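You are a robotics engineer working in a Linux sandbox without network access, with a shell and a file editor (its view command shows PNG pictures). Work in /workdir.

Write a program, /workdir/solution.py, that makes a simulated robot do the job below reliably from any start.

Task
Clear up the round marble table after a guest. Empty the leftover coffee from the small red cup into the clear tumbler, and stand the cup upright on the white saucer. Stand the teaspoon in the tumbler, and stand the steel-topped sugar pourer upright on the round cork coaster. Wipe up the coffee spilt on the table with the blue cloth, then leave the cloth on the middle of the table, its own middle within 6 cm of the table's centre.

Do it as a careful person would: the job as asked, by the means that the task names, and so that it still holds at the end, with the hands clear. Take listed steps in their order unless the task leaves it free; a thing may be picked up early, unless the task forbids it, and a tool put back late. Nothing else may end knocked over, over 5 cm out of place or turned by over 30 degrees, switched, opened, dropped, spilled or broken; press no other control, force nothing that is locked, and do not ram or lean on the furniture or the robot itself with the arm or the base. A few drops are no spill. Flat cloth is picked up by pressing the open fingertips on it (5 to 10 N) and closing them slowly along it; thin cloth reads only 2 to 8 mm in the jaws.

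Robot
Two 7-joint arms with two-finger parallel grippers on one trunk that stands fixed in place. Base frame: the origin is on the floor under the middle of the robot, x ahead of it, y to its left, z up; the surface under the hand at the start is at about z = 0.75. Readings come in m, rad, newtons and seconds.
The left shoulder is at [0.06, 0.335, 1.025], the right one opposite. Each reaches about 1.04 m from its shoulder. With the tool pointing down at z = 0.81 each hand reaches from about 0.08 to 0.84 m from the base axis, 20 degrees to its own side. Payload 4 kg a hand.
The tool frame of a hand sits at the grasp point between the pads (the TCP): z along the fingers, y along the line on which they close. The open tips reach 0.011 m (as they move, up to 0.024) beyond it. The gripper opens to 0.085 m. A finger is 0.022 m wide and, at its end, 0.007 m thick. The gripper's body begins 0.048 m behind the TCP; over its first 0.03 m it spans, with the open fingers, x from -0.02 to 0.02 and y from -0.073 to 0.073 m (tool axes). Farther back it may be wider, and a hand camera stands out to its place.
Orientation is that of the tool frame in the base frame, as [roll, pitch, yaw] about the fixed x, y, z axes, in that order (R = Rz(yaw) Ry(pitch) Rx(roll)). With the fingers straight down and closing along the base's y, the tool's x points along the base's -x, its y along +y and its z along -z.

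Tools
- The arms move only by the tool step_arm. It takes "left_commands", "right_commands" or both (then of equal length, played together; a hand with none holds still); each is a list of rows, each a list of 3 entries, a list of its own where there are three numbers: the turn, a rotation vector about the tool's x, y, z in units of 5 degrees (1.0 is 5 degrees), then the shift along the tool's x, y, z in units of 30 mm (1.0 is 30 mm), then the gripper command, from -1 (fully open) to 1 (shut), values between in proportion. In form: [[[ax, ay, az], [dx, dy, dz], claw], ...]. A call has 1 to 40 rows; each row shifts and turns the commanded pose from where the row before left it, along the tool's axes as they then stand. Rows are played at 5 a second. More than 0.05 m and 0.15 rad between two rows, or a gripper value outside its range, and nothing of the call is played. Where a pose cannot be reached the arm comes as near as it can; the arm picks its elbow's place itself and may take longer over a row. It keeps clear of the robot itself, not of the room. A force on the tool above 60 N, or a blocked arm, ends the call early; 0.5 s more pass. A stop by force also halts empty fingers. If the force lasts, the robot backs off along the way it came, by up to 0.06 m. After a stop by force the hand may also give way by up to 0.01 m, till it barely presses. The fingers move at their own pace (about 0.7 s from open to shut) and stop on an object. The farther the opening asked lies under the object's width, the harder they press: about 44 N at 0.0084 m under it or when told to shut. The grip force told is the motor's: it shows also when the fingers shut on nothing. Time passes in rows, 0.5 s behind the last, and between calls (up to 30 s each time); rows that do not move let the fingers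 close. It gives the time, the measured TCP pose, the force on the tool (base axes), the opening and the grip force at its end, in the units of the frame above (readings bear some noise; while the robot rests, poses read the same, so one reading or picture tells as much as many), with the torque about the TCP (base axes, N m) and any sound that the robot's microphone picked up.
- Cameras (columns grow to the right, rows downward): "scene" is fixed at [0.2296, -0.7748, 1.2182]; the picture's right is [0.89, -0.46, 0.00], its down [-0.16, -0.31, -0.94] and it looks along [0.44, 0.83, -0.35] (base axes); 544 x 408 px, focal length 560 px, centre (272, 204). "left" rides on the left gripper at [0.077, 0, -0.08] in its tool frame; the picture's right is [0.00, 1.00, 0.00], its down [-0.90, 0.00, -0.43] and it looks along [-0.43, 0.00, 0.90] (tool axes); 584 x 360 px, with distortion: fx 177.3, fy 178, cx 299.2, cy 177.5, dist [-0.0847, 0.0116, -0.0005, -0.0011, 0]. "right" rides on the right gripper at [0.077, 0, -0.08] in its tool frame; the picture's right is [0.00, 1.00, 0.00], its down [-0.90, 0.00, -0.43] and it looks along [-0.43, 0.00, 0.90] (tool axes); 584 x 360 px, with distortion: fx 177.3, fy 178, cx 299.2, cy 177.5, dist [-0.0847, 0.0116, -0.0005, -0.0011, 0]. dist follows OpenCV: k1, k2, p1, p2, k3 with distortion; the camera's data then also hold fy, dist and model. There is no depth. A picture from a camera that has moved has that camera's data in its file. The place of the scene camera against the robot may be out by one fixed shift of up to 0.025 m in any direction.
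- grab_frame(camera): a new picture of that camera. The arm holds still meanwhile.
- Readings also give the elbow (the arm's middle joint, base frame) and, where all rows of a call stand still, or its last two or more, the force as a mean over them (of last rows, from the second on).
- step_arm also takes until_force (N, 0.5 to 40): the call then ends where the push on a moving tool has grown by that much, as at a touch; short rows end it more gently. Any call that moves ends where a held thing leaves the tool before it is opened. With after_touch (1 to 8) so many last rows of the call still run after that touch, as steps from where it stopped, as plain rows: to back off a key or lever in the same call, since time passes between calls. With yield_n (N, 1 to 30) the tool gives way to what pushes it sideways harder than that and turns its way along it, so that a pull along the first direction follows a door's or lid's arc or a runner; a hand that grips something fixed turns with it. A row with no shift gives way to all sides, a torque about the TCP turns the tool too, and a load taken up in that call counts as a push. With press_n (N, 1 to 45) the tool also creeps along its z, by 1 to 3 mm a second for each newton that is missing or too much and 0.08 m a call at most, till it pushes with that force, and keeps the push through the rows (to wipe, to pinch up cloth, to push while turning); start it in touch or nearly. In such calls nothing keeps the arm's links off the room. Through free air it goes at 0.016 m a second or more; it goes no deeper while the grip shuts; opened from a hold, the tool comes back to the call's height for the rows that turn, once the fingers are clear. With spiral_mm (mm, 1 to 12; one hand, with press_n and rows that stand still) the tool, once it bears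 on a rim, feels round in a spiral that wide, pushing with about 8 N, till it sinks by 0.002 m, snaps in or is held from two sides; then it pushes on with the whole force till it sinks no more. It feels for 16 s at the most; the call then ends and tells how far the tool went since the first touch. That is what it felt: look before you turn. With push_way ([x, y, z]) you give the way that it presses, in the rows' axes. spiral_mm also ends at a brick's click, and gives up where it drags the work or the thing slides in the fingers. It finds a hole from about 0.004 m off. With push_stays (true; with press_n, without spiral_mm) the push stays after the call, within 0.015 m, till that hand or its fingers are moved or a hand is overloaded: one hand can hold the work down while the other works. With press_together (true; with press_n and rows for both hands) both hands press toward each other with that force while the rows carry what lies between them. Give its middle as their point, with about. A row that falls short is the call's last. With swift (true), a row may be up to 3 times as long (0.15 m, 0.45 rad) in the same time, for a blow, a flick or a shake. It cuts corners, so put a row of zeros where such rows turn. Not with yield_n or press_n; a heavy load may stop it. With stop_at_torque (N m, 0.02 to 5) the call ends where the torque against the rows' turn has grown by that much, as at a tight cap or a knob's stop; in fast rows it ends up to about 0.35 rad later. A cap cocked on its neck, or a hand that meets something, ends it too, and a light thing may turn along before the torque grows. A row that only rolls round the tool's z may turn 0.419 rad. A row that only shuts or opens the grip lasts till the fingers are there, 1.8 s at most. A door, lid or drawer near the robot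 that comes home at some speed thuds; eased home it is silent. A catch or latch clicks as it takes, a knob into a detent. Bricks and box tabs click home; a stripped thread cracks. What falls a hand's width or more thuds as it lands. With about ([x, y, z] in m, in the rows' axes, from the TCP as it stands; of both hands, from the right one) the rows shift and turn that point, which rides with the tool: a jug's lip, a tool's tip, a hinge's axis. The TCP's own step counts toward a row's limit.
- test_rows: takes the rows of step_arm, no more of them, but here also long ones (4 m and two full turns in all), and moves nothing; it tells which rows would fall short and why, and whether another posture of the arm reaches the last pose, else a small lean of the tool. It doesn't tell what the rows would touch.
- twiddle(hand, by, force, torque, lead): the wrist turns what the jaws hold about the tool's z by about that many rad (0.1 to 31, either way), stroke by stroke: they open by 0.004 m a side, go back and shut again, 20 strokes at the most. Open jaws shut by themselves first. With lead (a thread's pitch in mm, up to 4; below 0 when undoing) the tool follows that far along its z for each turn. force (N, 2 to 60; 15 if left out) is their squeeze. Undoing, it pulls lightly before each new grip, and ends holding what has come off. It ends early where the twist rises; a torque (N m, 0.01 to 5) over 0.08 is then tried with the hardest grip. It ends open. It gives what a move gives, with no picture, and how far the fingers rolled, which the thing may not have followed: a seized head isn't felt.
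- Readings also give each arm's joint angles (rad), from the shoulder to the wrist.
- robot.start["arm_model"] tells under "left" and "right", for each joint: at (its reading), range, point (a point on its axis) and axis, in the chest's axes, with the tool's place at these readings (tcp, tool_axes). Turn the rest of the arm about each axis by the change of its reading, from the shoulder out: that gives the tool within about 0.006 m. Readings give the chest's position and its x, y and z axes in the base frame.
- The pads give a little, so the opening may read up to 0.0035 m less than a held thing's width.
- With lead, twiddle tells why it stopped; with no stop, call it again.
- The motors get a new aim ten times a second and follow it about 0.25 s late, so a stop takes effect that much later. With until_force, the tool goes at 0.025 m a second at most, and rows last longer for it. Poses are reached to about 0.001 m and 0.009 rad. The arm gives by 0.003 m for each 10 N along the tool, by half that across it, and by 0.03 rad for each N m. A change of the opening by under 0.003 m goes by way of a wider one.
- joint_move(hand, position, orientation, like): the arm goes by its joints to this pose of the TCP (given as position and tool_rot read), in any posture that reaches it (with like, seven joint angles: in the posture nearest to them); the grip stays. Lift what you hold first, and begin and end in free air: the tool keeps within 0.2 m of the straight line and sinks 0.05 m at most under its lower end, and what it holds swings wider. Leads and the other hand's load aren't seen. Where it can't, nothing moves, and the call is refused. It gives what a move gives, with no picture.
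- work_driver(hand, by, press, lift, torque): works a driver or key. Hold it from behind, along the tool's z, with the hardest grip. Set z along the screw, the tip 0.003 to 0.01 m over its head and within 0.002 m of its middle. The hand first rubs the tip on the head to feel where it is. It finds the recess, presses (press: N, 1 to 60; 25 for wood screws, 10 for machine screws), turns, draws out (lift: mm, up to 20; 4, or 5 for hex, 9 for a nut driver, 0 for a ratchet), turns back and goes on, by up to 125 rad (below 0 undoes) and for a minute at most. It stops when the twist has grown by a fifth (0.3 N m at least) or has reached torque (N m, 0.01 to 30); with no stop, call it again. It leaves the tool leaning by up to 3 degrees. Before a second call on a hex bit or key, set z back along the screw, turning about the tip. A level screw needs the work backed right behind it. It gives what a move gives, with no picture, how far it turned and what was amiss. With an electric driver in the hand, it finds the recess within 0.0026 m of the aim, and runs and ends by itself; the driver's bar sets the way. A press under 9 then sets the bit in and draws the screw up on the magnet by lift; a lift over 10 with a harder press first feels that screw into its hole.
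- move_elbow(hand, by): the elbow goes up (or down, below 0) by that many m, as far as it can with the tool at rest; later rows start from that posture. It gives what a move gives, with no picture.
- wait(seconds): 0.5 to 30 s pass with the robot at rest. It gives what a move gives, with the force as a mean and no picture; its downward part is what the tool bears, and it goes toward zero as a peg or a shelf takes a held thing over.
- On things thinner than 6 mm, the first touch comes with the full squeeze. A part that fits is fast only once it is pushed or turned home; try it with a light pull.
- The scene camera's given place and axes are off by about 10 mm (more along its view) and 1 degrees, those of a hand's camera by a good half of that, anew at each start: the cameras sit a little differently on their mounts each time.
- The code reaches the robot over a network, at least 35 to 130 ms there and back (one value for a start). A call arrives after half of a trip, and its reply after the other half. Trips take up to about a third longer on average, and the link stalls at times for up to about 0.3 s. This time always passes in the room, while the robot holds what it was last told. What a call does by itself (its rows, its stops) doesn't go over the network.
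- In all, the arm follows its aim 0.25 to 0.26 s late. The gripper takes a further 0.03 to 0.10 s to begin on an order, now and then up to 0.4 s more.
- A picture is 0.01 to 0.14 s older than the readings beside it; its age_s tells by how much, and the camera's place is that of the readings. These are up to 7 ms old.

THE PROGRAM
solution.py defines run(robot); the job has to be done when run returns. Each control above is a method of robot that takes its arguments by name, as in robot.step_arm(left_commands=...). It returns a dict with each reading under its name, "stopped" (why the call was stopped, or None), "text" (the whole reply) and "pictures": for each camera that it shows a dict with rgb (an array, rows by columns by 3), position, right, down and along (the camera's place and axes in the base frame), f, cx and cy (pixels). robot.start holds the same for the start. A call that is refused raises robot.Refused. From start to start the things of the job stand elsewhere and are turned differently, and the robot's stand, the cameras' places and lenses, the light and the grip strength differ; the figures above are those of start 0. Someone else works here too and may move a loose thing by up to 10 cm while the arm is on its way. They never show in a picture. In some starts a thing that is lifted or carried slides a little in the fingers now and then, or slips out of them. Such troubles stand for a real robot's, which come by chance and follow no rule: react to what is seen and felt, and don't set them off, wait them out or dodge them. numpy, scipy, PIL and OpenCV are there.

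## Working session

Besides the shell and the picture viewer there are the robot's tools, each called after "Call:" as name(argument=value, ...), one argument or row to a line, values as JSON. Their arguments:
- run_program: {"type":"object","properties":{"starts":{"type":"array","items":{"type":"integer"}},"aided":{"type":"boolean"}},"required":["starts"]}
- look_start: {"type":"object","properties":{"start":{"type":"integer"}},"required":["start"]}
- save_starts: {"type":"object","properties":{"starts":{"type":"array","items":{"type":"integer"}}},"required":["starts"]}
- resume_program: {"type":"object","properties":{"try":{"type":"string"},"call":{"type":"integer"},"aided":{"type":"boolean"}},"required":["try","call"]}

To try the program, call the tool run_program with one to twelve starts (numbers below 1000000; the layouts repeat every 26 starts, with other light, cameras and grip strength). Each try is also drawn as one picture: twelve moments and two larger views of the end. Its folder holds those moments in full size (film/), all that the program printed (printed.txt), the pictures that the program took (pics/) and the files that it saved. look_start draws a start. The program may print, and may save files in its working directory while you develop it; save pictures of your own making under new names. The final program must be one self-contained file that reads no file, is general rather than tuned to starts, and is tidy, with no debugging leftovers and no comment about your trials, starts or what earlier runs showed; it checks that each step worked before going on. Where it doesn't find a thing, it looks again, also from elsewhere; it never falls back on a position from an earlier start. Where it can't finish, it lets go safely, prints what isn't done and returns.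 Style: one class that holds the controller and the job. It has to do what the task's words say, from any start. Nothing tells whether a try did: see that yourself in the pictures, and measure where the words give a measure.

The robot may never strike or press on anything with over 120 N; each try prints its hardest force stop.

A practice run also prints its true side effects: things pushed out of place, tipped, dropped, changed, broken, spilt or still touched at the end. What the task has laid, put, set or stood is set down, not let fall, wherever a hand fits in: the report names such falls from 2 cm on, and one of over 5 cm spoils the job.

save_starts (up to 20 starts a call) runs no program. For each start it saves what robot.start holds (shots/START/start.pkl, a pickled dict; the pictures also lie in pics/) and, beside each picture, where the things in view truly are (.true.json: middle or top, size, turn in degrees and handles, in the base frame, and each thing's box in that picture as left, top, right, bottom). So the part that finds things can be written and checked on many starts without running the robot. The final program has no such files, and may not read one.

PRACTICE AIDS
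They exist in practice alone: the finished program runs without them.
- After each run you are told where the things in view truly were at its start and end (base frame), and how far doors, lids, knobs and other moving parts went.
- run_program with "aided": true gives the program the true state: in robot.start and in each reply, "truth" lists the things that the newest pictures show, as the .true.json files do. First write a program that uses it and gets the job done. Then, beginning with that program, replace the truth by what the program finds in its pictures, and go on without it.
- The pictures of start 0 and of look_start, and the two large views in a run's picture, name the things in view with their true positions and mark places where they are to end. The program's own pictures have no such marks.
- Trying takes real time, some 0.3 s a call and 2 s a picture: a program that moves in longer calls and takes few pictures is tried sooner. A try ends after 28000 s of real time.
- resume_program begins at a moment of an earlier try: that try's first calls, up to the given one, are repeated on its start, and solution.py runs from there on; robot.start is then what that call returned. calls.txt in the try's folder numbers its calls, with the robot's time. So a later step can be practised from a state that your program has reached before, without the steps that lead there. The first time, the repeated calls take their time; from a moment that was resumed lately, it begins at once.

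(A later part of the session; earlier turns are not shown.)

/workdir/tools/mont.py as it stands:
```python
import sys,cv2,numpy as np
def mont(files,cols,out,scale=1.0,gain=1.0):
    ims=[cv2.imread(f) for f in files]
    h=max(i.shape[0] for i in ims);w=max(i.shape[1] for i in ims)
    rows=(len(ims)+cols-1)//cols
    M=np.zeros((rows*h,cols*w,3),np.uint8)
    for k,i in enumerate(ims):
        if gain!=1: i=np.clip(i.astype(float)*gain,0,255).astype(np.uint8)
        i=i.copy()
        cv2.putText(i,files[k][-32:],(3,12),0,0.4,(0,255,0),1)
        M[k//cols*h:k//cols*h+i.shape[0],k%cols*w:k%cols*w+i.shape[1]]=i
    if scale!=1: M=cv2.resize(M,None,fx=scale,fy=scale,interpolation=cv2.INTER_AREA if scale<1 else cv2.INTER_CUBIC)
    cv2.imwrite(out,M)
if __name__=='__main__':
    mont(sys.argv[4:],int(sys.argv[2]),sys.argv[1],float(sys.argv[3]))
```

View /workdir/view/a.png

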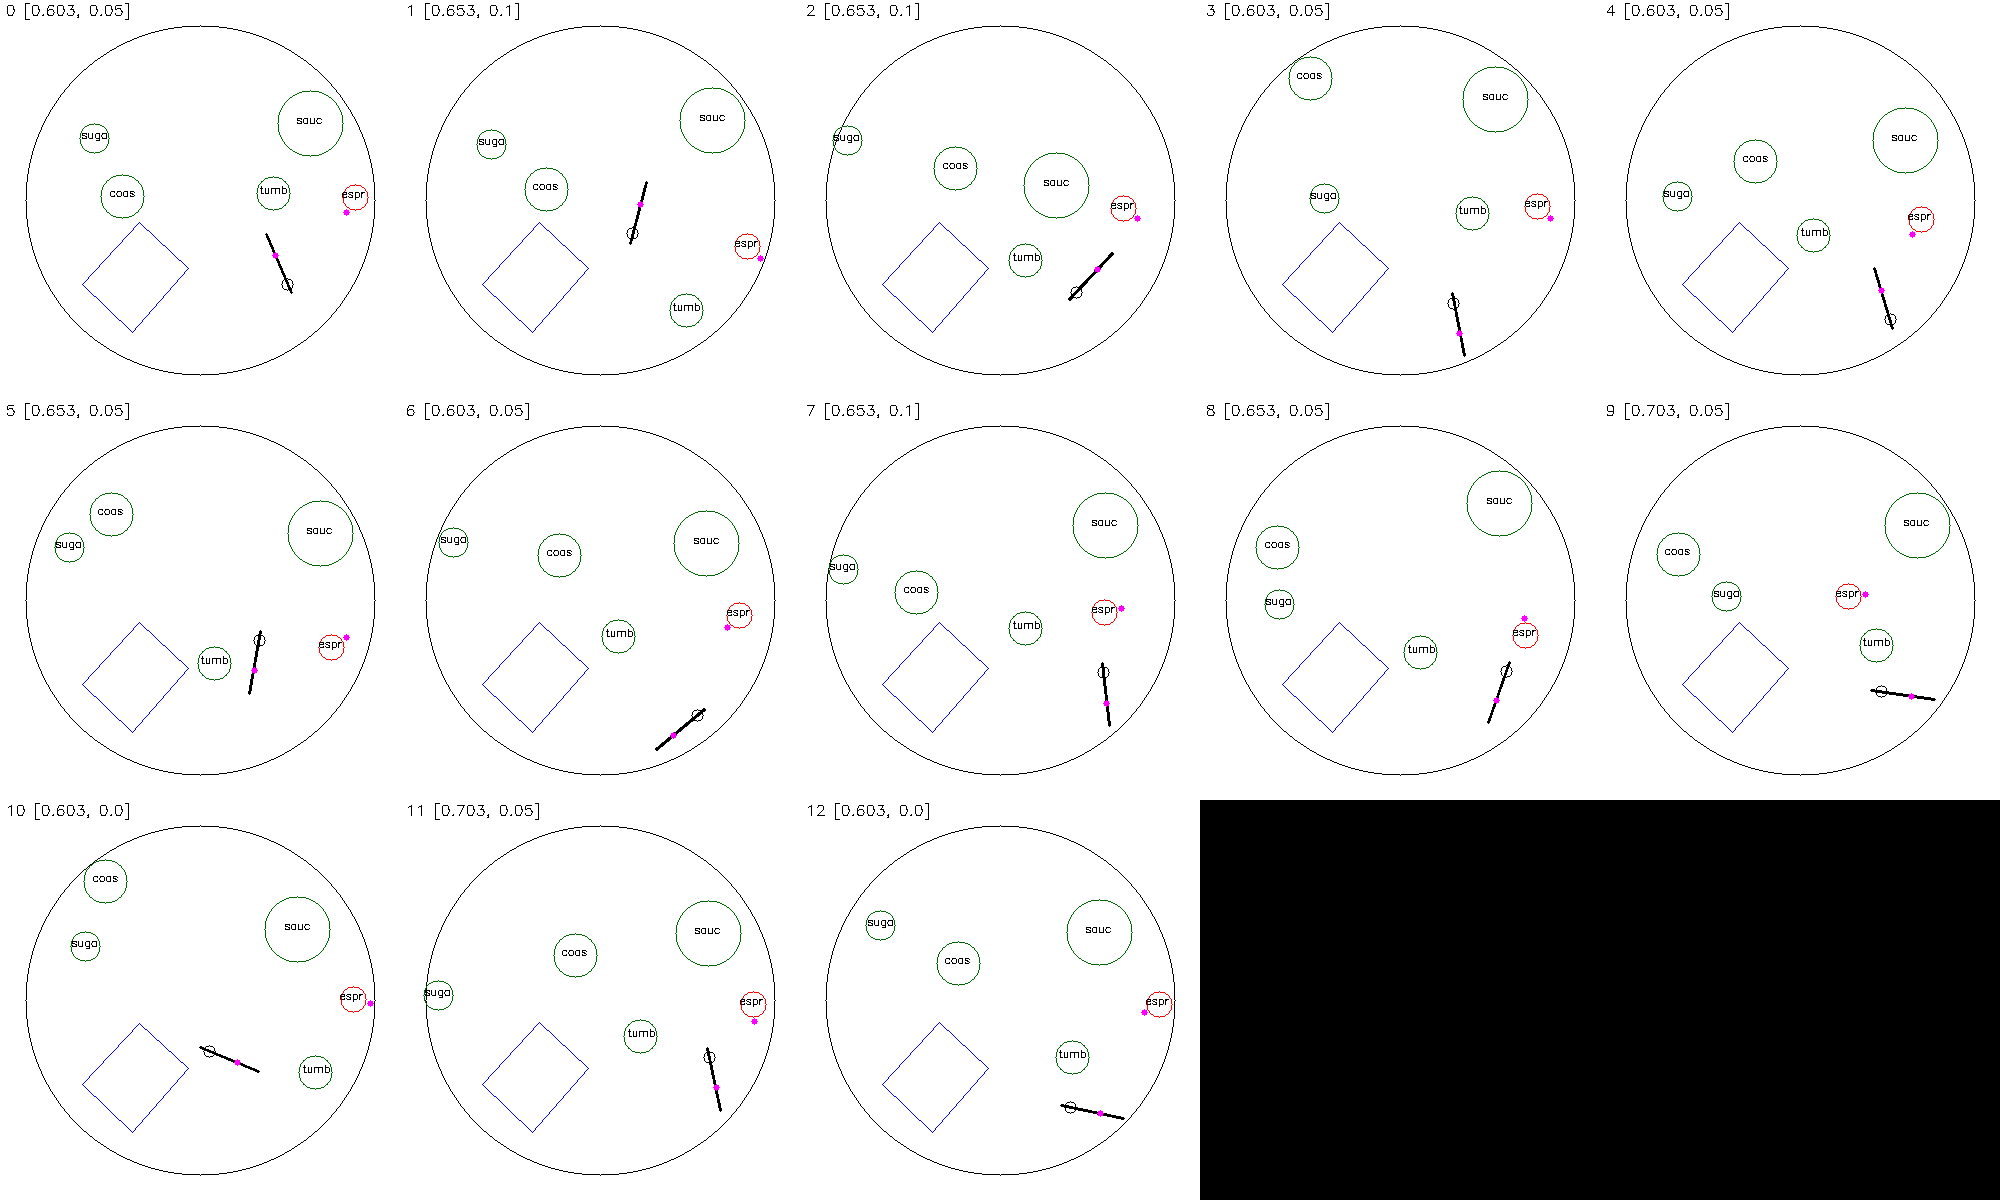

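```bash
cd /workdir; cat > solution.py <<'E'
import numpy as np, pickle, time, os
from scipy.spatial.transform import Rotation as Rot
def pose(r,h): return np.array(r[h+'_position']), Rot.from_euler('xyz',r[h+'_tool_rot']).as_matrix()
def ori(az,tilt):
    # tool leaning by tilt toward azimuth az, camera on the outer/top side
    return (Rot.from_euler('z',az,degrees=True)*Rot.from_euler('y',-tilt,degrees=True)*Rot.from_euler('x',180,degrees=True)).as_matrix()
def rows(p,R,p1,R1,g,v=0.04,w=0.13):
    rv=Rot.from_matrix(R.T@R1).as_rotvec()
    n=max(1,int(np.ceil(max(np.linalg.norm(p1-p)/v,np.linalg.norm(rv)/w))))
    out=[];Rk=R
    for k in range(n):
        out.append([list(rv/n/np.radians(5)),list(Rk.T@(p1-p)/n/0.03),g]); Rk=Rk@Rot.from_rotvec(rv/n).as_matrix()
    return out
def run(robot):
    print(os.getcwd(), os.path.exists('/workdir/tools'), [m for m in dir(robot) if not m.startswith('_')])
    r=robot.start
    print(r.get('truth'))
    T={t['name']:t for t in r['truth']}
    shots=[]
    def go(h,p1,R1):
        nonlocal r
        p,R=pose(r,h); p1=np.array(p1)
        rw=rows(p,R,p1,R1,-1)
        tr=robot.test_rows(**{h+'_commands':rw}); print('TEST',{k:v for k,v in tr.items()})
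        t=time.time()
        r=robot.step_arm(**{h+'_commands':rw})
        p,R=pose(r,h)
        print(len(rw),'rows',round(time.time()-t,2),'t',r['time_s'],'err',np.round(p-p1,4),np.round(Rot.from_matrix(R.T@R1).as_rotvec(),3),r['stopped'],list(r['pictures']),r[h+'_joint angles'],r[h+'_elbow'])
    def snap(c):
        g=robot.grab_frame(camera=c); shots.append((c,g)); return g
    go('right',[0.45,-0.2,1.1],ori(90,0))
    print(r['text'])
    g=snap('right'); print(g.keys(), g['text'])
    go('right',[0.5,-0.15,1.05],ori(0,0)); snap('right')
    go('right',[0.55,-0.15,1.0],ori(0,25)); snap('right');snap('scene')
    for n in ('espresso cup','tumbler','saucer','teaspoon'):
        c=T[n]['centre']
        go('right',[c[0]-0.05,c[1],0.90],ori(0,25)); snap('right')
    go('right',[0.35,-0.3,1.0],ori(0,25))
    go('left',[0.45,0.2,1.1],ori(90,0)); snap('left')
    go('left',[0.5,0.2,1.05],ori(0,0)); snap('left')
    go('left',[0.55,0.2,1.0],ori(0,25)); snap('left')
    for n in ('sugar pourer','coaster','microfibre cloth'):
        c=T[n]['centre']
        go('left',[c[0]-0.07,c[1],0.94],ori(0,25)); snap('left')
    snap('scene')
    pickle.dump(shots,open('shots.pkl','wb'))
E
```

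```text
(no output)
```

Call:
run_program(
  starts=[0],
  aided=true,
)

```text
start 0: the program ran to its end; ended at 28 s after 43 calls; force stops 0; side effects: none; picture: runs/002_start0/film.png
truly, at the start (base frame, m): espresso cup middle [0.608, -0.295, 0.778], turned 150.0 degrees; tumbler middle [0.618, -0.113, 0.796], turned 118.0 degrees; saucer middle [0.773, -0.195, 0.76], turned -6.0 degrees; teaspoon middle [0.461, -0.126, 0.757], turned -157.0 degrees; sugar pourer middle [0.739, 0.284, 0.817], turned -174.0 degrees; coaster middle [0.611, 0.222, 0.753], turned 6.0 degrees; microfibre cloth middle [0.426, 0.197, 0.757]; round marble table top [0.603, 0.05, 0.75], turned -90.0 degrees
truly, at the end (base frame, m): espresso cup middle [0.608, -0.295, 0.778], turned 150.0 degrees; tumbler middle [0.618, -0.113, 0.796], turned 118.0 degrees; saucer middle [0.773, -0.195, 0.76], turned -6.0 degrees; teaspoon middle [0.461, -0.126, 0.757], turned -157.0 degrees; sugar pourer middle [0.739, 0.284, 0.817], turned -174.0 degrees; coaster middle [0.611, 0.222, 0.753], turned 6.0 degrees; microfibre cloth middle [0.426, 0.197, 0.757]; round marble table top [0.603, 0.05, 0.75], turned -90.0 degrees
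068, 0.135], 'yaw': -174.0, 'tilt': 0, 'foot_top_z': [0.75, 0.885]}, {'name': 'coaster', 'centre': [0.611, 0.222, 0.753], 'size': [0.1, 0.1, 0.006], 'yaw': 6.0, 'tilt': 0, 'foot_top_z': [0.75, 0.756]}, {'name': 'microfibre cloth', 'centre': [0.426, 0.197, 0.757], 'corners': [[0.552, 0.184, 0.757], [0.416, 0.312, 0.757], [0.308, 0.2, 0.763], [0.451, 0.076, 0.753]], 'top_z': 0.778}, {'name': 'round marble table', 'top': [0.603, 0.05, 0.75], 'size': [0.55, 0.55], 'yaw': -90.0}], 'pictures': {}}
15 rows 0.81 t 26.4 err [-0.0981 -0.028   0.1609] [-0.398  0.29   1.846] None [] [-0.353, 0.991, -2.046, 1.414, 1.011, 2.049, 3.061] [0.3837, 0.4614, 1.2595]
TEST {'stopped': None, 'text': 'left hand would fall short: row 1, 2, 3, 4, 5, 6, 7, 8, 9, 10, 11, 12, 13, 14, 15 (row 1: joint 6, 7 at its end (1 is at the shoulder); short by 0.01 m and 0.122 rad; another posture of the arm reaches the last pose)', 'left hand would fall short': 'row 1, 2, 3, 4, 5, 6, 7, 8, 9, 10, 11, 12, 13, 14, 15 (row 1: joint 6, 7 at its end (1 is at the shoulder); short by 0.01 m and 0.122 rad; another posture of the arm reaches the last pose)', 'truth': [{'name': 'espresso cup', 'centre': [0.608, -0.295, 0.778], 'size': [0.084, 0.06, 0.056], 'yaw': 150.0, 'tilt': 0, 'foot_top_z': [0.75, 0.806], 'handles': [[0.575, -0.276, 0.787]]}, {'name': 'tumbler', 'centre': [0.618, -0.113, 0.796], 'size': [0.08, 0.078, 0.092], 'yaw': 118.0, 'tilt': 0, 'foot_top_z': [0.75, 0.842]}, {'name': 'saucer', 'centre': [0.773, -0.195, 0.76], 'size': [0.15, 0.148, 0.02], 'yaw': -6.0, 'tilt': 0, 'foot_top_z': [0.75, 0.77]}, {'name': 'teaspoon', 'centre': [0.461, -0.126, 0.757], 'size': [0.14, 0.029, 0.014], 'yaw': -157.0, 'tilt': 0, 'foot_top_z': [0.75, 0.764], 'handles': [[0.479, -0.118, 0.757]]}, {'name': 'sugar pourer', 'centre':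 [0.739, 0.284, 0.817], 'size': [0.068, 0.068, 0.135], 'yaw': -174.0, 'tilt': 0, 'foot_top_z': [0.75, 0.885]}, {'name': 'coaster', 'centre': [0.611, 0.222, 0.753], 'size': [0.1, 0.1, 0.006], 'yaw': 6.0, 'tilt': 0, 'foot_top_z': [0.75, 0.756]}, {'name': 'microfibre cloth', 'centre': [0.426, 0.197, 0.757], 'corners': [[0.552, 0.184, 0.757], [0.416, 0.312, 0.757], [0.308, 0.2, 0.763], [0.451, 0.076, 0.753]], 'top_z': 0.778}, {'name': 'round marble table', 'top': [0.603, 0.05, 0.75], 'size': [0.55, 0.55], 'yaw': -90.0}], 'pictures': {}}
15 rows 0.89 t 27.4 err [ 0.0855 -0.0034  0.159 ] [-0.394  0.291  1.832] None [] [-0.354, 0.993, -2.047, 1.424, 1.011, 2.046, 3.067] [0.3806, 0.4642, 1.258]
```

```bash
cd /workdir; ls runs/002_start0 runs/002_start0/*/; cat runs/002_start0/calls.txt | head -20; sed -e "s/'truth'.*//" runs/002_start0/printed.txt | cut -c1-600
```

```text
runs/002_start0:
calls.txt
film
film.png
pics
printed.txt
shots.pkl
solution.py

runs/002_start0/film/:
00_0s.png
01_7s.png
02_7s.png
03_9s.png
04_14s.png
05_14s.png
06_19s.png
07_19s.png
08_24s.png
09_28s.png
10_28s.png
11_28s.png

runs/002_start0/pics/:
000_left.json
000_left.png
000_right.json
000_right.png
000_scene.json
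000_scene.png
003_right.json
003_right.png
007_right.json
007_right.png
010_right.json
010_right.png
011_scene.json
011_scene.png
014_right.json
014_right.png
017_right.json
017_right.png
021_right.json
021_right.png
024_right.json
024_right.png
030_left.json
030_left.png
033_left.json
033_left.png
037_left.json
037_left.png
040_left.json
040_left.png
043_left.json
043_left.png
046_left.json
046_left.png
047_scene.json
047_scene.png
1 0.1 s test_rows
2 3.4 s step_arm
3 3.4 s grab_frame
4 3.5 s test_rows
5 6.8 s step_arm
6 6.8 s grab_frame
7 7.0 s test_rows
8 8.3 s step_arm
9 8.4 s grab_frame
10 8.6 s grab_frame
11 8.7 s test_rows
12 10.3 s step_arm
13 10.4 s grab_frame
14 10.5 s test_rows
15 12.1 s step_arm
16 12.2 s grab_frame
17 12.3 s test_rows
18 14.0 s step_arm
19 14.1 s grab_frame
20 14.2 s test_rows
/workdir/runs/002_start0 True ['Refused', 'start']
[{'name': 'espresso cup', 'centre': [0.608, -0.295, 0.778], 'size': [0.084, 0.06, 0.056], 'yaw': 150.0, 'tilt': 0, 'foot_top_z': [0.75, 0.806], 'handles': [[0.575, -0.276, 0.787]]}, {'name': 'tumbler', 'centre': [0.618, -0.113, 0.796], 'size': [0.08, 0.078, 0.092], 'yaw': 118.0, 'tilt': 0, 'foot_top_z': [0.75, 0.842]}, {'name': 'saucer', 'centre': [0.773, -0.195, 0.76], 'size': [0.15, 0.148, 0.02], 'yaw': -6.0, 'tilt': 0, 'foot_top_z': [0.75, 0.77]}, {'name': 'teaspoon', 'centre': [0.461, -0.126, 0.757], 'size': [0.14, 0.029, 0.014], 'yaw': -157.0, 'tilt': 0, 'foot_top_z': [0.75, 0.764], 'hand
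TEST {'stopped': None, 'text': 'every row is in reach', 'every row is in reach': '', 
13 rows 2.83 t 3.4 err [-0.0004 -0.0001  0.0005] [-0.002 -0.002 -0.002] None [] [0.054, 0.257, -0.353, 1.403, 0.086, 1.499, 1.166] [0.1653, -0.3316, 1.4346]
time_s: 3.4
left_position: [0.4258, 0.1737, 1.1284]
left_tool_rot: [-3.141, 0.0, 3.142]
left_wrist_force: [0.4, 0.3, 0.6]
left_moment: [0.02, 0.01, -0.04]
left_gripper_width: 0.0851
left_gripper_force: 0.0
left_joint angles: [0.016, 0.236, -0.513, 1.356, 0.115, 1.58, 2.627]
left_elbow: [0.1562, 0.3365, 1.434]
right_position: [0.4496, -0.2001, 1.1005]
right_tool_rot: [-3.14, -0.002, 1.569]
right_wrist_force: [0.0, -0.1, 0.0]
right_moment: [0.01, 0.0, 0.0]
right_gripper_width: 0.0855
right_gripper_force: 0.1
right_joint angles: [0.054, 0.257, -0.353, 1.403, 0.086, 1.499, 1.166]
right_elbow: [0.1653, -0.3316, 1.4346]
right joints allow a turn about the tool's z of: [4.363, -2.793]
chest position: [-0.0002, -0.0002, 1.0248]
chest axes: [[1.0, 0.0, 0.0], [0.0, 1.0, 0.0], [0.0, 0.0, 1.0]]
dict_keys(['stopped', 'text', 'taken', 
TEST {'stopped': None, 'text': 'every row is in reach', 'every row is in reach': '', 
13 rows 2.66 t 6.8 err [ 0.0007 -0.0009  0.0002] [ 0.006  0.    -0.004] None [] [0.34, 0.408, -0.072, 1.328, 0.033, 1.407, -0.415] [0.2191, -0.2779, 1.4113]
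TEST {'stopped': None, 'text': 'every row is in reach', 'every row is in reach': '', 
4 rows 1.36 t 8.3 err [-0.0001  0.0006 -0.0012] [-0.004  0.     0.005] None [] [0.457, 0.298, -0.003, 1.761, 0.288, 0.705, -0.639] [0.173, -0.2828, 1.4256]
TEST {'stopped': None, 'text': 'every row is in reach', 'every row is in reach': '', 
5 rows 1.36 t 10.3 err [-0.0006  0.0002  0.0006] [-0.002 -0.002  0.   ] None [] [0.051, 0.386, -0.052, 2.025, 0.197, 0.3, -0.271] [0.2173, -0.3272, 1.4153]
TEST {'stopped': None, 'text': 'every row is in reach', 'every row is in reach': '', 
5 rows 1.54 t 12.1 err [0.0005 0.0008 0.0001] [ 0.002 -0.002 -0.002] None [] [0.651, 0.508, 0.183, 1.81, 0.274, 0.461, -0.731] [0.2249, -0.2115, 1.3933]
TEST {'stopped': None, 'text': 'every row is in reach', 'every row is in reach': '', 
5 rows 1.4 t 14.0 err [-0.0004  0.0009  0.0005] [-0.003  0.003 -0.001] None [] [0.25, 0.723, 0.005, 1.377, 0.164, 0.627, -0.36] [0.3298, -0.2654, 1.343]
TEST {'stopped': None, 'text': 'every row is in reach', 'every row is in reach': '', 
8 rows 2.35 t 16.4 err [-0.0004 -0.0015 -0.0009] [-0.004  0.    -0.003] None [] [1.112, 0.272, 0.454, 2.246, 0.471, 0.34, -1.117] [0.1189, -0.2302, 1.4297]
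TEST {'stopped': None, 'text': 'every row is in reach', 'every row is in reach': '', 
6 rows 2.11 t 19.2 err [0.0022 0.0015 0.0013] [ 0.006 -0.002  0.005] None [] [0.96, -0.349, 0.524, 2.347, 0.529, 0.759, -0.75] [-0.0175, -0.4502, 1.4232]
TEST {'stopped': None, 'text': 'left hand would fall short: row 11, 12, 13 (row 11: joint 6, 7 at its end (1 is at the shoulder); short by 0.003 m and 0.087 rad; another posture of the arm reaches the last pose)', 'left hand would fall short': 'row 11, 12, 13 (row 11: joint 6, 7 at its end (1 is at the shoulder); short by 0.003 m and 0.087 rad; another posture of the arm reaches the last pose)', 
13 rows 3.59 t 22.4 err [-0.0062 -0.0051  0.005 ] [0.005 0.005 0.332] None [] [-0.358, 0.981, -2.035, 1.395, 0.998, 2.047, 3.058] [0.379, 0.4613, 1.2627]
TEST {'stopped': None, 'text': 'left hand would fall short: row 1, 2, 3, 4, 5, 6, 7, 8, 9, 10, 11, 12, 13, 14, 15 (row 1: joint 6, 7 at its end (1 is at the shoulder); short by 0.005 m and 0.122 rad; another posture of the arm reaches the last pose)', 'left hand would fall short': 'row 1, 2, 3, 4, 5, 6, 7, 8, 9, 10, 11, 12, 13, 14, 15 (row 1: joint 6, 7 at its end (1 is at the shoulder); short by 0.005 m and 0.122 rad; another posture of the arm reaches the last pose)', 
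15 rows 1.15 t 23.4 err [-0.0564 -0.0053  0.0542] [ 5.000e-03 -1.000e-03  1.892e+00] None [] [-0.356, 0.981, -2.035, 1.396, 0.998, 2.047, 3.063] [0.3804, 0.4654, 1.2629]
TEST {'stopped': None, 'text': 'left hand would fall short: row 1, 2, 3, 4, 5, 6, 7, 8, 9, 10, 11, 12, 13, 14, 15 (row 1: joint 6, 7 at its end (1 is at the shoulder); short by 0.009 m and 0.122 rad; another posture of the arm reaches the last pose)', 'left hand would fall short': 'row 1, 2, 3, 4, 5, 6, 7, 8, 9, 10, 11, 12, 13, 14, 15 (row 1: joint 6, 7 at its end (1 is at the shoulder); short by 0.009 m and 0.122 rad; another posture of the arm reaches the last pose)', 
15 rows 0.89 t 24.4 err [-0.107  -0.0065  0.1031] [-0.407  0.296  1.859] None [] [-0.354, 0.981, -2.033, 1.4, 0.998, 2.046, 3.061] [0.3784, 0.4661, 1.2613]
TEST {'stopped': None, 'text': 'left hand would fall short: row 1, 2, 3, 4, 5, 6, 7, 8, 9, 10, 11, 12, 13, 14, 15 (row 1: joint 6, 7 at its end (1 is at the shoulder); short by 0.019 m and 0.122 rad; another posture of the arm reaches the last pose)', 'left hand would fall short': 'row 1, 2, 3, 4, 5, 6, 7, 8, 9, 10, 11, 12, 13, 14, 15 (row 1: joint 6, 7 at its end (1 is at the shoulder); short by 0.019 m and 0.122 rad; another posture of the arm reaches the last pose)', 
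15 rows 0.96 t 25.4 err [-0.226  -0.0902  0.162 ] [-0.404  0.298  1.85 ] None [] [-0.356, 0.984, -2.033, 1.403, 0.998, 2.044, 3.067] [0.3781, 0.4673, 1.2601]
TEST {'stopped': None, 'text': 'left hand would fall short: row 1, 2, 3, 4, 5, 6, 7, 8, 9, 10, 11, 12, 13, 14, 15 (row 1: joint 6, 7 at its end (1 is at the shoulder); short by 0.012 m and 0.122 rad; another posture of the arm reaches the last pose)', 'left hand would fall short': 'row 1, 2, 3, 4, 5, 6, 7, 8, 9, 10, 11, 12, 13, 14, 15 (row 1: joint 6, 7 at its end (1 is at the shoulder); short by 0.012 m and 0.122 rad; another posture of the arm reaches the last pose)', 
15 rows 0.81 t 26.4 err [-0.0981 -0.028   0.1609] [-0.398  0.29   1.846] None [] [-0.353, 0.991, -2.046, 1.414, 1.011, 2.049, 3.061] [0.3837, 0.4614, 1.2595]
TEST {'stopped': None, 'text': 'left hand would fall short: row 1, 2, 3, 4, 5, 6, 7, 8, 9, 10, 11, 12, 13, 14, 15 (row 1: joint 6, 7 at its end (1 is at the shoulder); short by 0.01 m and 0.122 rad; another posture of the arm reaches the last pose)', 'left hand would fall short': 'row 1, 2, 3, 4, 5, 6, 7, 8, 9, 10, 11, 12, 13, 14, 15 (row 1: joint 6, 7 at its end (1 is at the shoulder); short by 0.01 m and 0.122 rad; another posture of the arm reaches the last pose)', 
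15 rows 0.89 t 27.4 err [ 0.0855 -0.0034  0.159 ] [-0.394  0.291  1.832] None [] [-0.354, 0.993, -2.047, 1.424, 1.011, 2.046, 3.067] [0.3806, 0.4642, 1.258]
```

View /workdir/runs/002_start0/film.png

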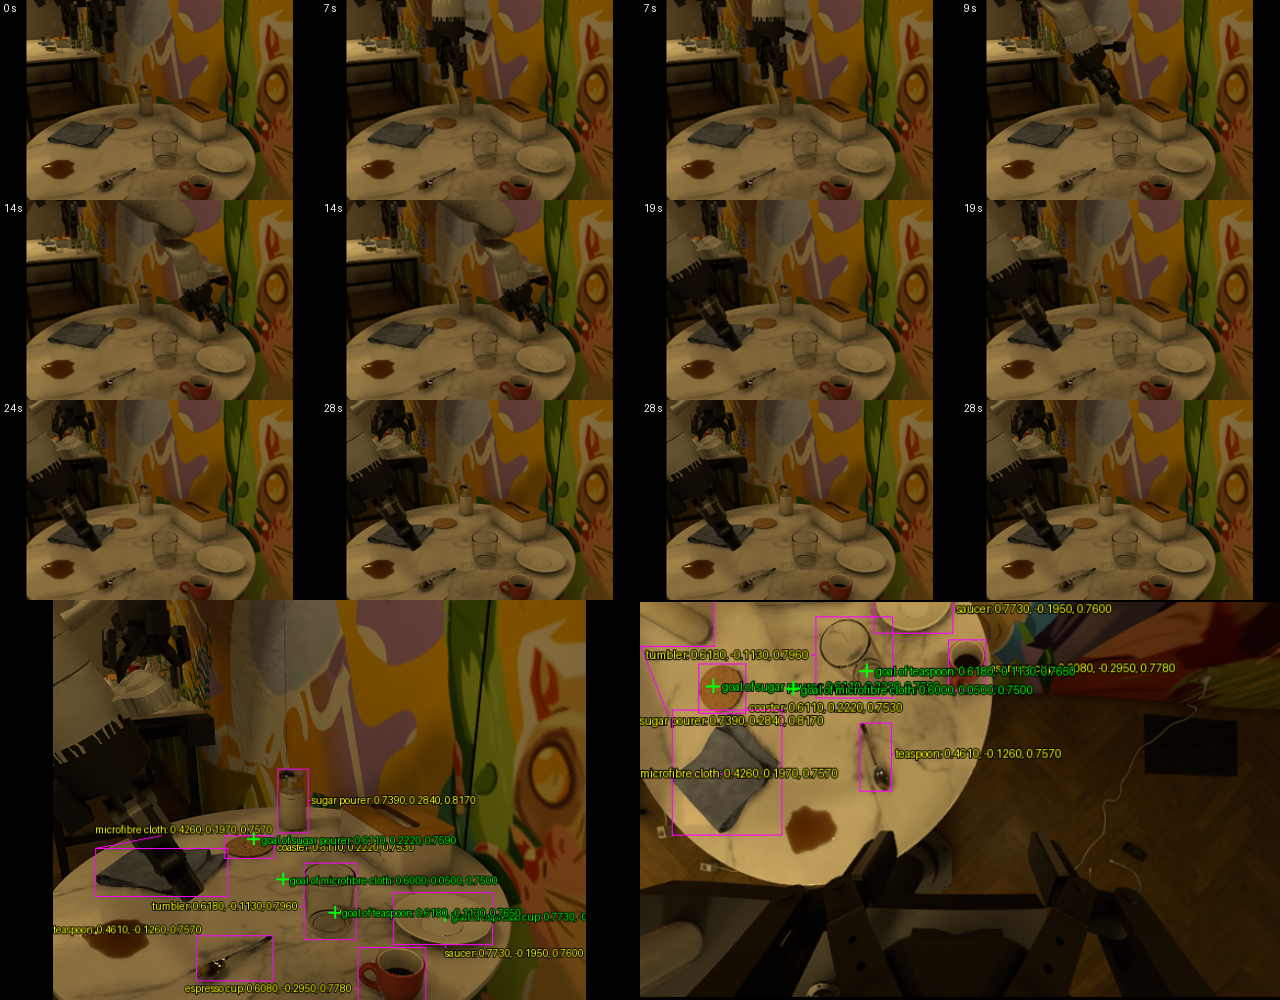

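```bash
cd /workdir/runs/002_start0/pics; python3 /workdir/tools/mont.py /workdir/view/a.png 2 1.6 007_right.png 010_right.png 014_right.png 017_right.png 021_right.png 024_right.png; cd /workdir; python3 -c "
import pickle
s=pickle.load(open('runs/002_start0/shots.pkl','rb'))
for c,g in s[:2]:
    print(c,g.keys(),g['text'],g['taken'],{k:v for k,v in g['pictures'][c].items() if k!='rgb'})
"
```

```text
right dict_keys(['stopped', 'text', 'taken', 'truth', 'pictures']) taken  {'position': array([ 0.4512, -0.1254,  1.1811]), 'right': array([ 1.    , -0.0033, -0.0041]), 'down': array([-0.0012, -0.9038,  0.4279]), 'along': array([-0.0051, -0.4278, -0.9038]), 'f': 177.3, 'cx': 299.2, 'cy': 177.5, 'fy': 178.0, 'dist': array([-0.0847,  0.0116, -0.0005, -0.0011,  0.    ]), 'model': 'radial', 'age_s': 0.032}
right dict_keys(['stopped', 'text', 'taken', 'truth', 'pictures']) taken  {'position': array([ 0.5785, -0.1525,  1.13  ]), 'right': array([-0.0041, -1.    ,  0.0038]), 'down': array([-0.9023,  0.0053,  0.431 ]), 'along': array([-0.431 , -0.0016, -0.9023]), 'f': 177.3, 'cx': 299.2, 'cy': 177.5, 'fy': 178.0, 'dist': array([-0.0847,  0.0116, -0.0005, -0.0011,  0.    ]), 'model': 'radial', 'age_s': 0.043}
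```

View /workdir/view/a.png

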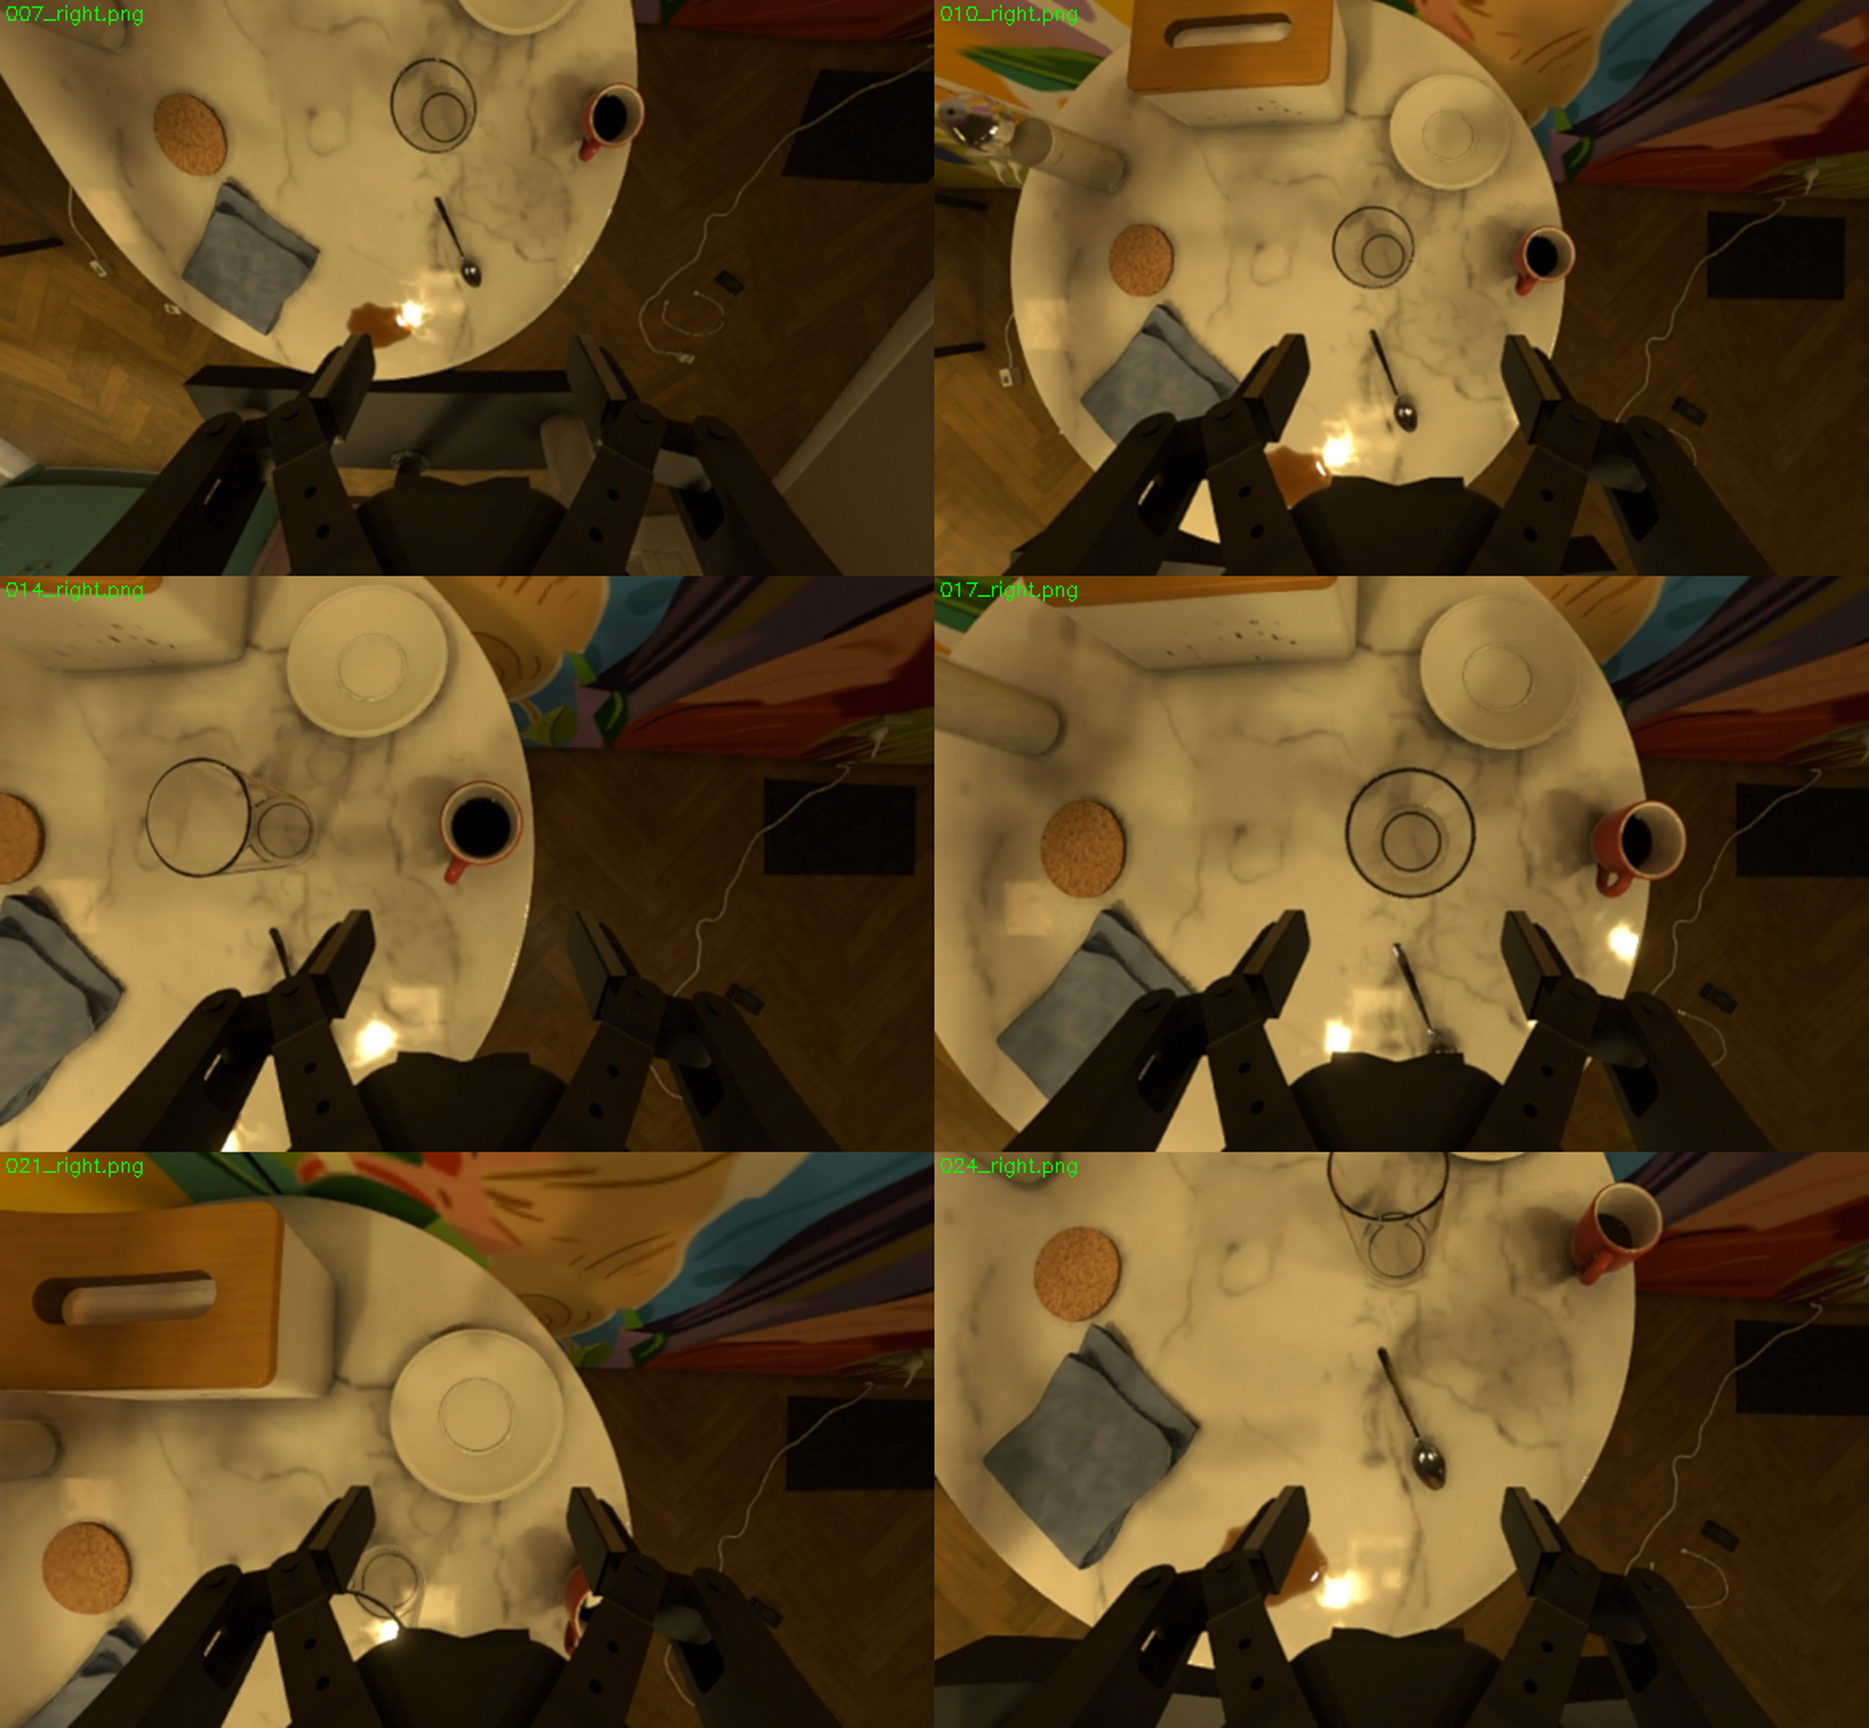

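```bash
cd /workdir; mkdir -p lib; cat > lib/kin.py <<'E'
import numpy as np
from scipy.spatial.transform import Rotation as Rot
def ori(az,tilt):
    return (Rot.from_euler('z',az,degrees=True)*Rot.from_euler('y',-tilt,degrees=True)*Rot.from_euler('x',180,degrees=True)).as_matrix()
class Arm:
    def __init__(s,m,chest):
        s.at=np.array(m['at']);s.rng=np.array(m['range']);s.pt=np.array(m['point'])+chest
        s.ax=np.array(m['axis']);s.ax/=np.linalg.norm(s.ax,axis=1)[:,None]
        s.tcp=np.array(m['tcp'])+chest;s.R=Rot.from_matrix(np.array(m['tool_axes']).T).as_matrix()
        s.K=np.array([np.cross(np.eye(3),a) for a in s.ax]); s.K2=s.K@s.K
    def fk(s,q):
        q=np.atleast_2d(q);n=len(q)
        R=np.tile(np.eye(3),(n,1,1));t=np.zeros((n,3));P=np.empty((n,7,3));A=np.empty((n,7,3))
        for j in range(7):
            P[:,j]=R@s.pt[j]+t;A[:,j]=R@s.ax[j]
            d=(q[:,j]-s.at[j])[:,None,None]
            R=R@(np.eye(3)+np.sin(d)*s.K[j]+(1-np.cos(d))*s.K2[j])
            t=P[:,j]-R@s.pt[j]
        return R@s.tcp+t,R@s.R,P,A
    def step(s,q,p1,R1,it=3,W=np.ones(7)):
        for _ in range(it):
            p,R,P,A=s.fk(q)
            e=np.concatenate([p1-p,0.3*Rot.from_matrix(R1@R.transpose(0,2,1)).as_rotvec()],1)
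            J=np.concatenate([np.cross(A,p[:,None]-P),0.3*A],2).transpose(0,2,1)
            JW=J*W
            q=q+(JW.transpose(0,2,1)@np.linalg.solve(JW@J.transpose(0,2,1)+1e-4*np.eye(6),e[...,None]))[...,0]
            q=np.clip(q,s.rng[:,0],s.rng[:,1])
        return q
E
cat > /tmp/t.py <<'E'
import sys;sys.path.insert(0,'/workdir/lib')
from kin import *
import pickle
np.set_printoptions(precision=3,suppress=True)
st=pickle.load(open('/workdir/shots/0/start.pkl','rb'))
a=Arm(st['arm_model']['right'],np.array(st['chest position']))
T=[([0.45,-0.2,1.1],ori(90,0),[0.054, 0.257, -0.353, 1.403, 0.086, 1.499, 1.166]),
([0.5,-0.15,1.05],ori(0,0),[0.34, 0.408, -0.072, 1.328, 0.033, 1.407, -0.415]),
([0.55,-0.15,1.0],ori(0,25),[0.457, 0.298, -0.003, 1.761, 0.288, 0.705, -0.639]),
([.558,-.295,.9],ori(0,25),[0.051, 0.386, -0.052, 2.025, 0.197, 0.3, -0.271]),
([.568,-.113,.9],ori(0,25),[0.651, 0.508, 0.183, 1.81, 0.274, 0.461, -0.731]),
([.723,-.195,.9],ori(0,25),[0.25, 0.723, 0.005, 1.377, 0.164, 0.627, -0.36]),
([.411,-.126,.9],ori(0,25),[1.112, 0.272, 0.454, 2.246, 0.471, 0.34, -1.117]),
([.35,-.3,1.0],ori(0,25),[0.96, -0.349, 0.524, 2.347, 0.529, 0.759, -0.75])]
q=np.array([st['right_joint angles']])
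for p1,R1,qt in T:
    p,R,_,_=a.fk(q);p=p[0];R=R[0];rv=Rot.from_matrix(R.T@R1).as_rotvec()
    for f in np.linspace(0,1,20):
        q=a.step(q,p+f*(np.array(p1)-p),R@Rot.from_rotvec(rv*f).as_matrix())
    print(q[0],np.array(qt)-q[0],a.fk(qt)[0]-p1)
    q=np.array([qt])
E
python3 /tmp/t.py
```

```text
[ 0.057  0.257 -0.354  1.404  0.088  1.496  1.165] [-0.003  0.     0.001 -0.001 -0.002  0.003  0.001] [[-0.    -0.001  0.   ]]
[ 0.338  0.407 -0.075  1.331  0.03   1.405 -0.411] [ 0.002  0.001  0.003 -0.003  0.003  0.002 -0.004] [[ 0.001 -0.001  0.   ]]
[ 0.46   0.299 -0.002  1.756  0.293  0.713 -0.648] [-0.003 -0.001 -0.001  0.005 -0.005 -0.008  0.009] [[-0.     0.    -0.001]]
[ 0.051  0.389 -0.053  2.021  0.204  0.303 -0.277] [-0.    -0.003  0.001  0.004 -0.007 -0.003  0.006] [[-0.001  0.     0.   ]]
[ 0.64   0.505  0.173  1.812  0.279  0.461 -0.732] [ 0.011  0.003  0.01  -0.002 -0.005  0.     0.001] [[ 0.     0.001 -0.   ]]
[ 0.249  0.723  0.005  1.38   0.173  0.621 -0.365] [ 0.001 -0.     0.    -0.003 -0.009  0.006  0.005] [[-0.001  0.002  0.   ]]
[ 1.102  0.273  0.437  2.238  0.483  0.352 -1.129] [ 0.01  -0.001  0.017  0.008 -0.012 -0.012  0.012] [[-0.001 -0.001 -0.001]]
[ 0.994 -0.366  0.552  2.355  0.545  0.765 -0.77 ] [-0.034  0.017 -0.028 -0.008 -0.016 -0.006  0.02 ] [[0.002 0.002 0.002]]
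```

```bash
cd /workdir; cat > lib/base.py <<'E'
import numpy as np, pickle
from kin import *
np.set_printoptions(precision=4,suppress=True,linewidth=160)
def rv(v): return Rot.from_rotvec(v).as_matrix()
def u(az): a=np.radians(az); return np.array([np.cos(a),np.sin(a),0])
Z=np.array([0,0,1.])
class B:
    def __init__(s,robot):
        s.robot=robot;s.r=robot.start;s.g={'left':-1,'right':-1};s.shots=[];s.T={}
        s.upd(s.r)
    def upd(s,r):
        for t in r.get('truth',[]) or []: s.T[t['name']]=t
    def pose(s,h): return np.array(s.r[h+'_position']), Rot.from_euler('xyz',s.r[h+'_tool_rot']).as_matrix()
    def rows(s,h,poses):
        p,R=s.pose(h);out=[]
        for p1,R1 in poses:
            out.append([list(Rot.from_matrix(R.T@R1).as_rotvec()/np.radians(5)),list(R.T@(p1-p)/0.03),s.g[h]]);p,R=p1,R1
        return out
    def play(s,h,poses,**kw):
        for i in range(0,len(poses),40):
            s.r=s.robot.step_arm(**{h+'_commands':s.rows(h,poses[i:i+40])},**kw)
            if s.r['stopped']: break
        p,R=s.pose(h)
        print(h,'t',s.r['time_s'],'p',p,'err',p-poses[-1][0],Rot.from_matrix(R.T@poses[-1][1]).as_rotvec(),'F',s.r[h+'_wrist_force'],'M',s.r[h+'_moment'],'w',s.r[h+'_gripper_width'],s.r[h+'_gripper_force'],s.r['stopped'],'q',s.r[h+'_joint angles'],[l for l in s.r['text'].split('\n') if not l.startswith(('left','right','chest','time'))])
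    def go(s,h,p1,R1=None,v=0.04,w=0.13,**kw):
        p,R=s.pose(h);p1=np.array(p1,float)
        if R1 is None:R1=R
        r=Rot.from_matrix(R.T@R1).as_rotvec()
        n=max(1,int(np.ceil(max(np.linalg.norm(p1-p)/v,np.linalg.norm(r)/w))))
        s.play(h,[(p+(p1-p)*k/n,R@rv(r*k/n)) for k in range(1,n+1)],**kw)
    def grip(s,h,width,n=1,**kw):
        g0=s.g[h];g=float(np.clip(1-2*width/0.085,-1,1));s.g[h]=g
        s.r=s.robot.step_arm(**{h+'_commands':[[[0,0,0],[0,0,0],g0+(g-g0)*(k+1)/n] for k in range(n)]},**kw)
        print(h,'grip',width,'->',s.r[h+'_gripper_width'],s.r[h+'_gripper_force'],'F',s.r[h+'_wrist_force'],s.r[h+'_position'],s.r['stopped'])
    def wait(s,h,t=1):
        s.r=s.robot.wait(seconds=t);print('wait',s.r[h+'_wrist_force'],s.r[h+'_moment'],s.r[h+'_gripper_width'])
    def snap(s,*cs):
        for c in cs:
            g=s.robot.grab_frame(camera=c);s.upd(g);s.shots.append((c,g,dict(s.r)))
    def save(s): pickle.dump(s.shots,open('shots.pkl','wb'))
E
cat > solution.py <<'E'
import sys;sys.path.insert(0,'/workdir/lib')
from base import *
def run(robot):
    b=B(robot);T=b.T
    cup=np.array(T['espresso cup']['centre']);tum=np.array(T['tumbler']['centre']);sau=np.array(T['saucer']['centre'])
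    b.go('left',[0.45,0.25,1.1],ori(-90,0)); b.go('left',[0.5,0.25,1.05],ori(-30,20))
    b.go('left',[0.62,0.1,0.92],ori(-80,75)); b.snap('left')
    b.go('right',[0.45,-0.25,1.05],ori(90,0)); b.go('right',[0.5,-0.27,0.95],ori(-10,45))
    R=ori(-20,45);g=cup.copy();g[2]=0.79
    b.go('right',g-0.08*R[:,2],R);b.snap('right');b.wait('right')
    b.go('right',g,R,v=0.015);b.snap('right','scene')
    b.grip('right',0.05,4);b.snap('right')
    b.go('right',g+Z*0.1,v=0.015);b.wait('right');b.snap('right','left');print(T['espresso cup'])
    # pour
    d=u(-20+55)   # way of the lip
    ax=np.cross(Z,d)
    lip=np.array([cup[0],cup[1],0.806])+0.029*d-g
    def at(th):
        Q=rv(ax*np.radians(th)); h=np.interp(th,[0,40,90],[0.07,0.045,0.03])
        L=np.array([tum[0],tum[1],0.842+h])-0.012*d
        return L-Q@lip,Q@R
    b.go('right',*at(0),v=0.02);b.snap('right','left')
    th=0
    for t1 in (30,45,60,75,90,110):
        b.play('right',[at(t) for t in np.linspace(th,t1,7)[1:]]);th=t1;b.snap('left','right');b.wait('right')
    b.snap('scene')
    b.play('right',[at(t) for t in np.linspace(110,0,20)[1:]]);b.snap('left','right');b.wait('right')
    R2=ori(10,45);g2=np.array([sau[0],sau[1],0.80])
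    b.go('right',g2+Z*0.08,R2);b.snap('right');b.go('right',g2+Z*0.02,R2);b.snap('right')
    b.go('right',g2-Z*0.02,R2,v=0.003,until_force=3);b.wait('right')
    b.grip('right',0.085,4);b.go('right',g2-0.08*R2[:,2],v=0.02);b.snap('right','left','scene')
    print(T)
    b.save()
E
```

```text
(no output)
```

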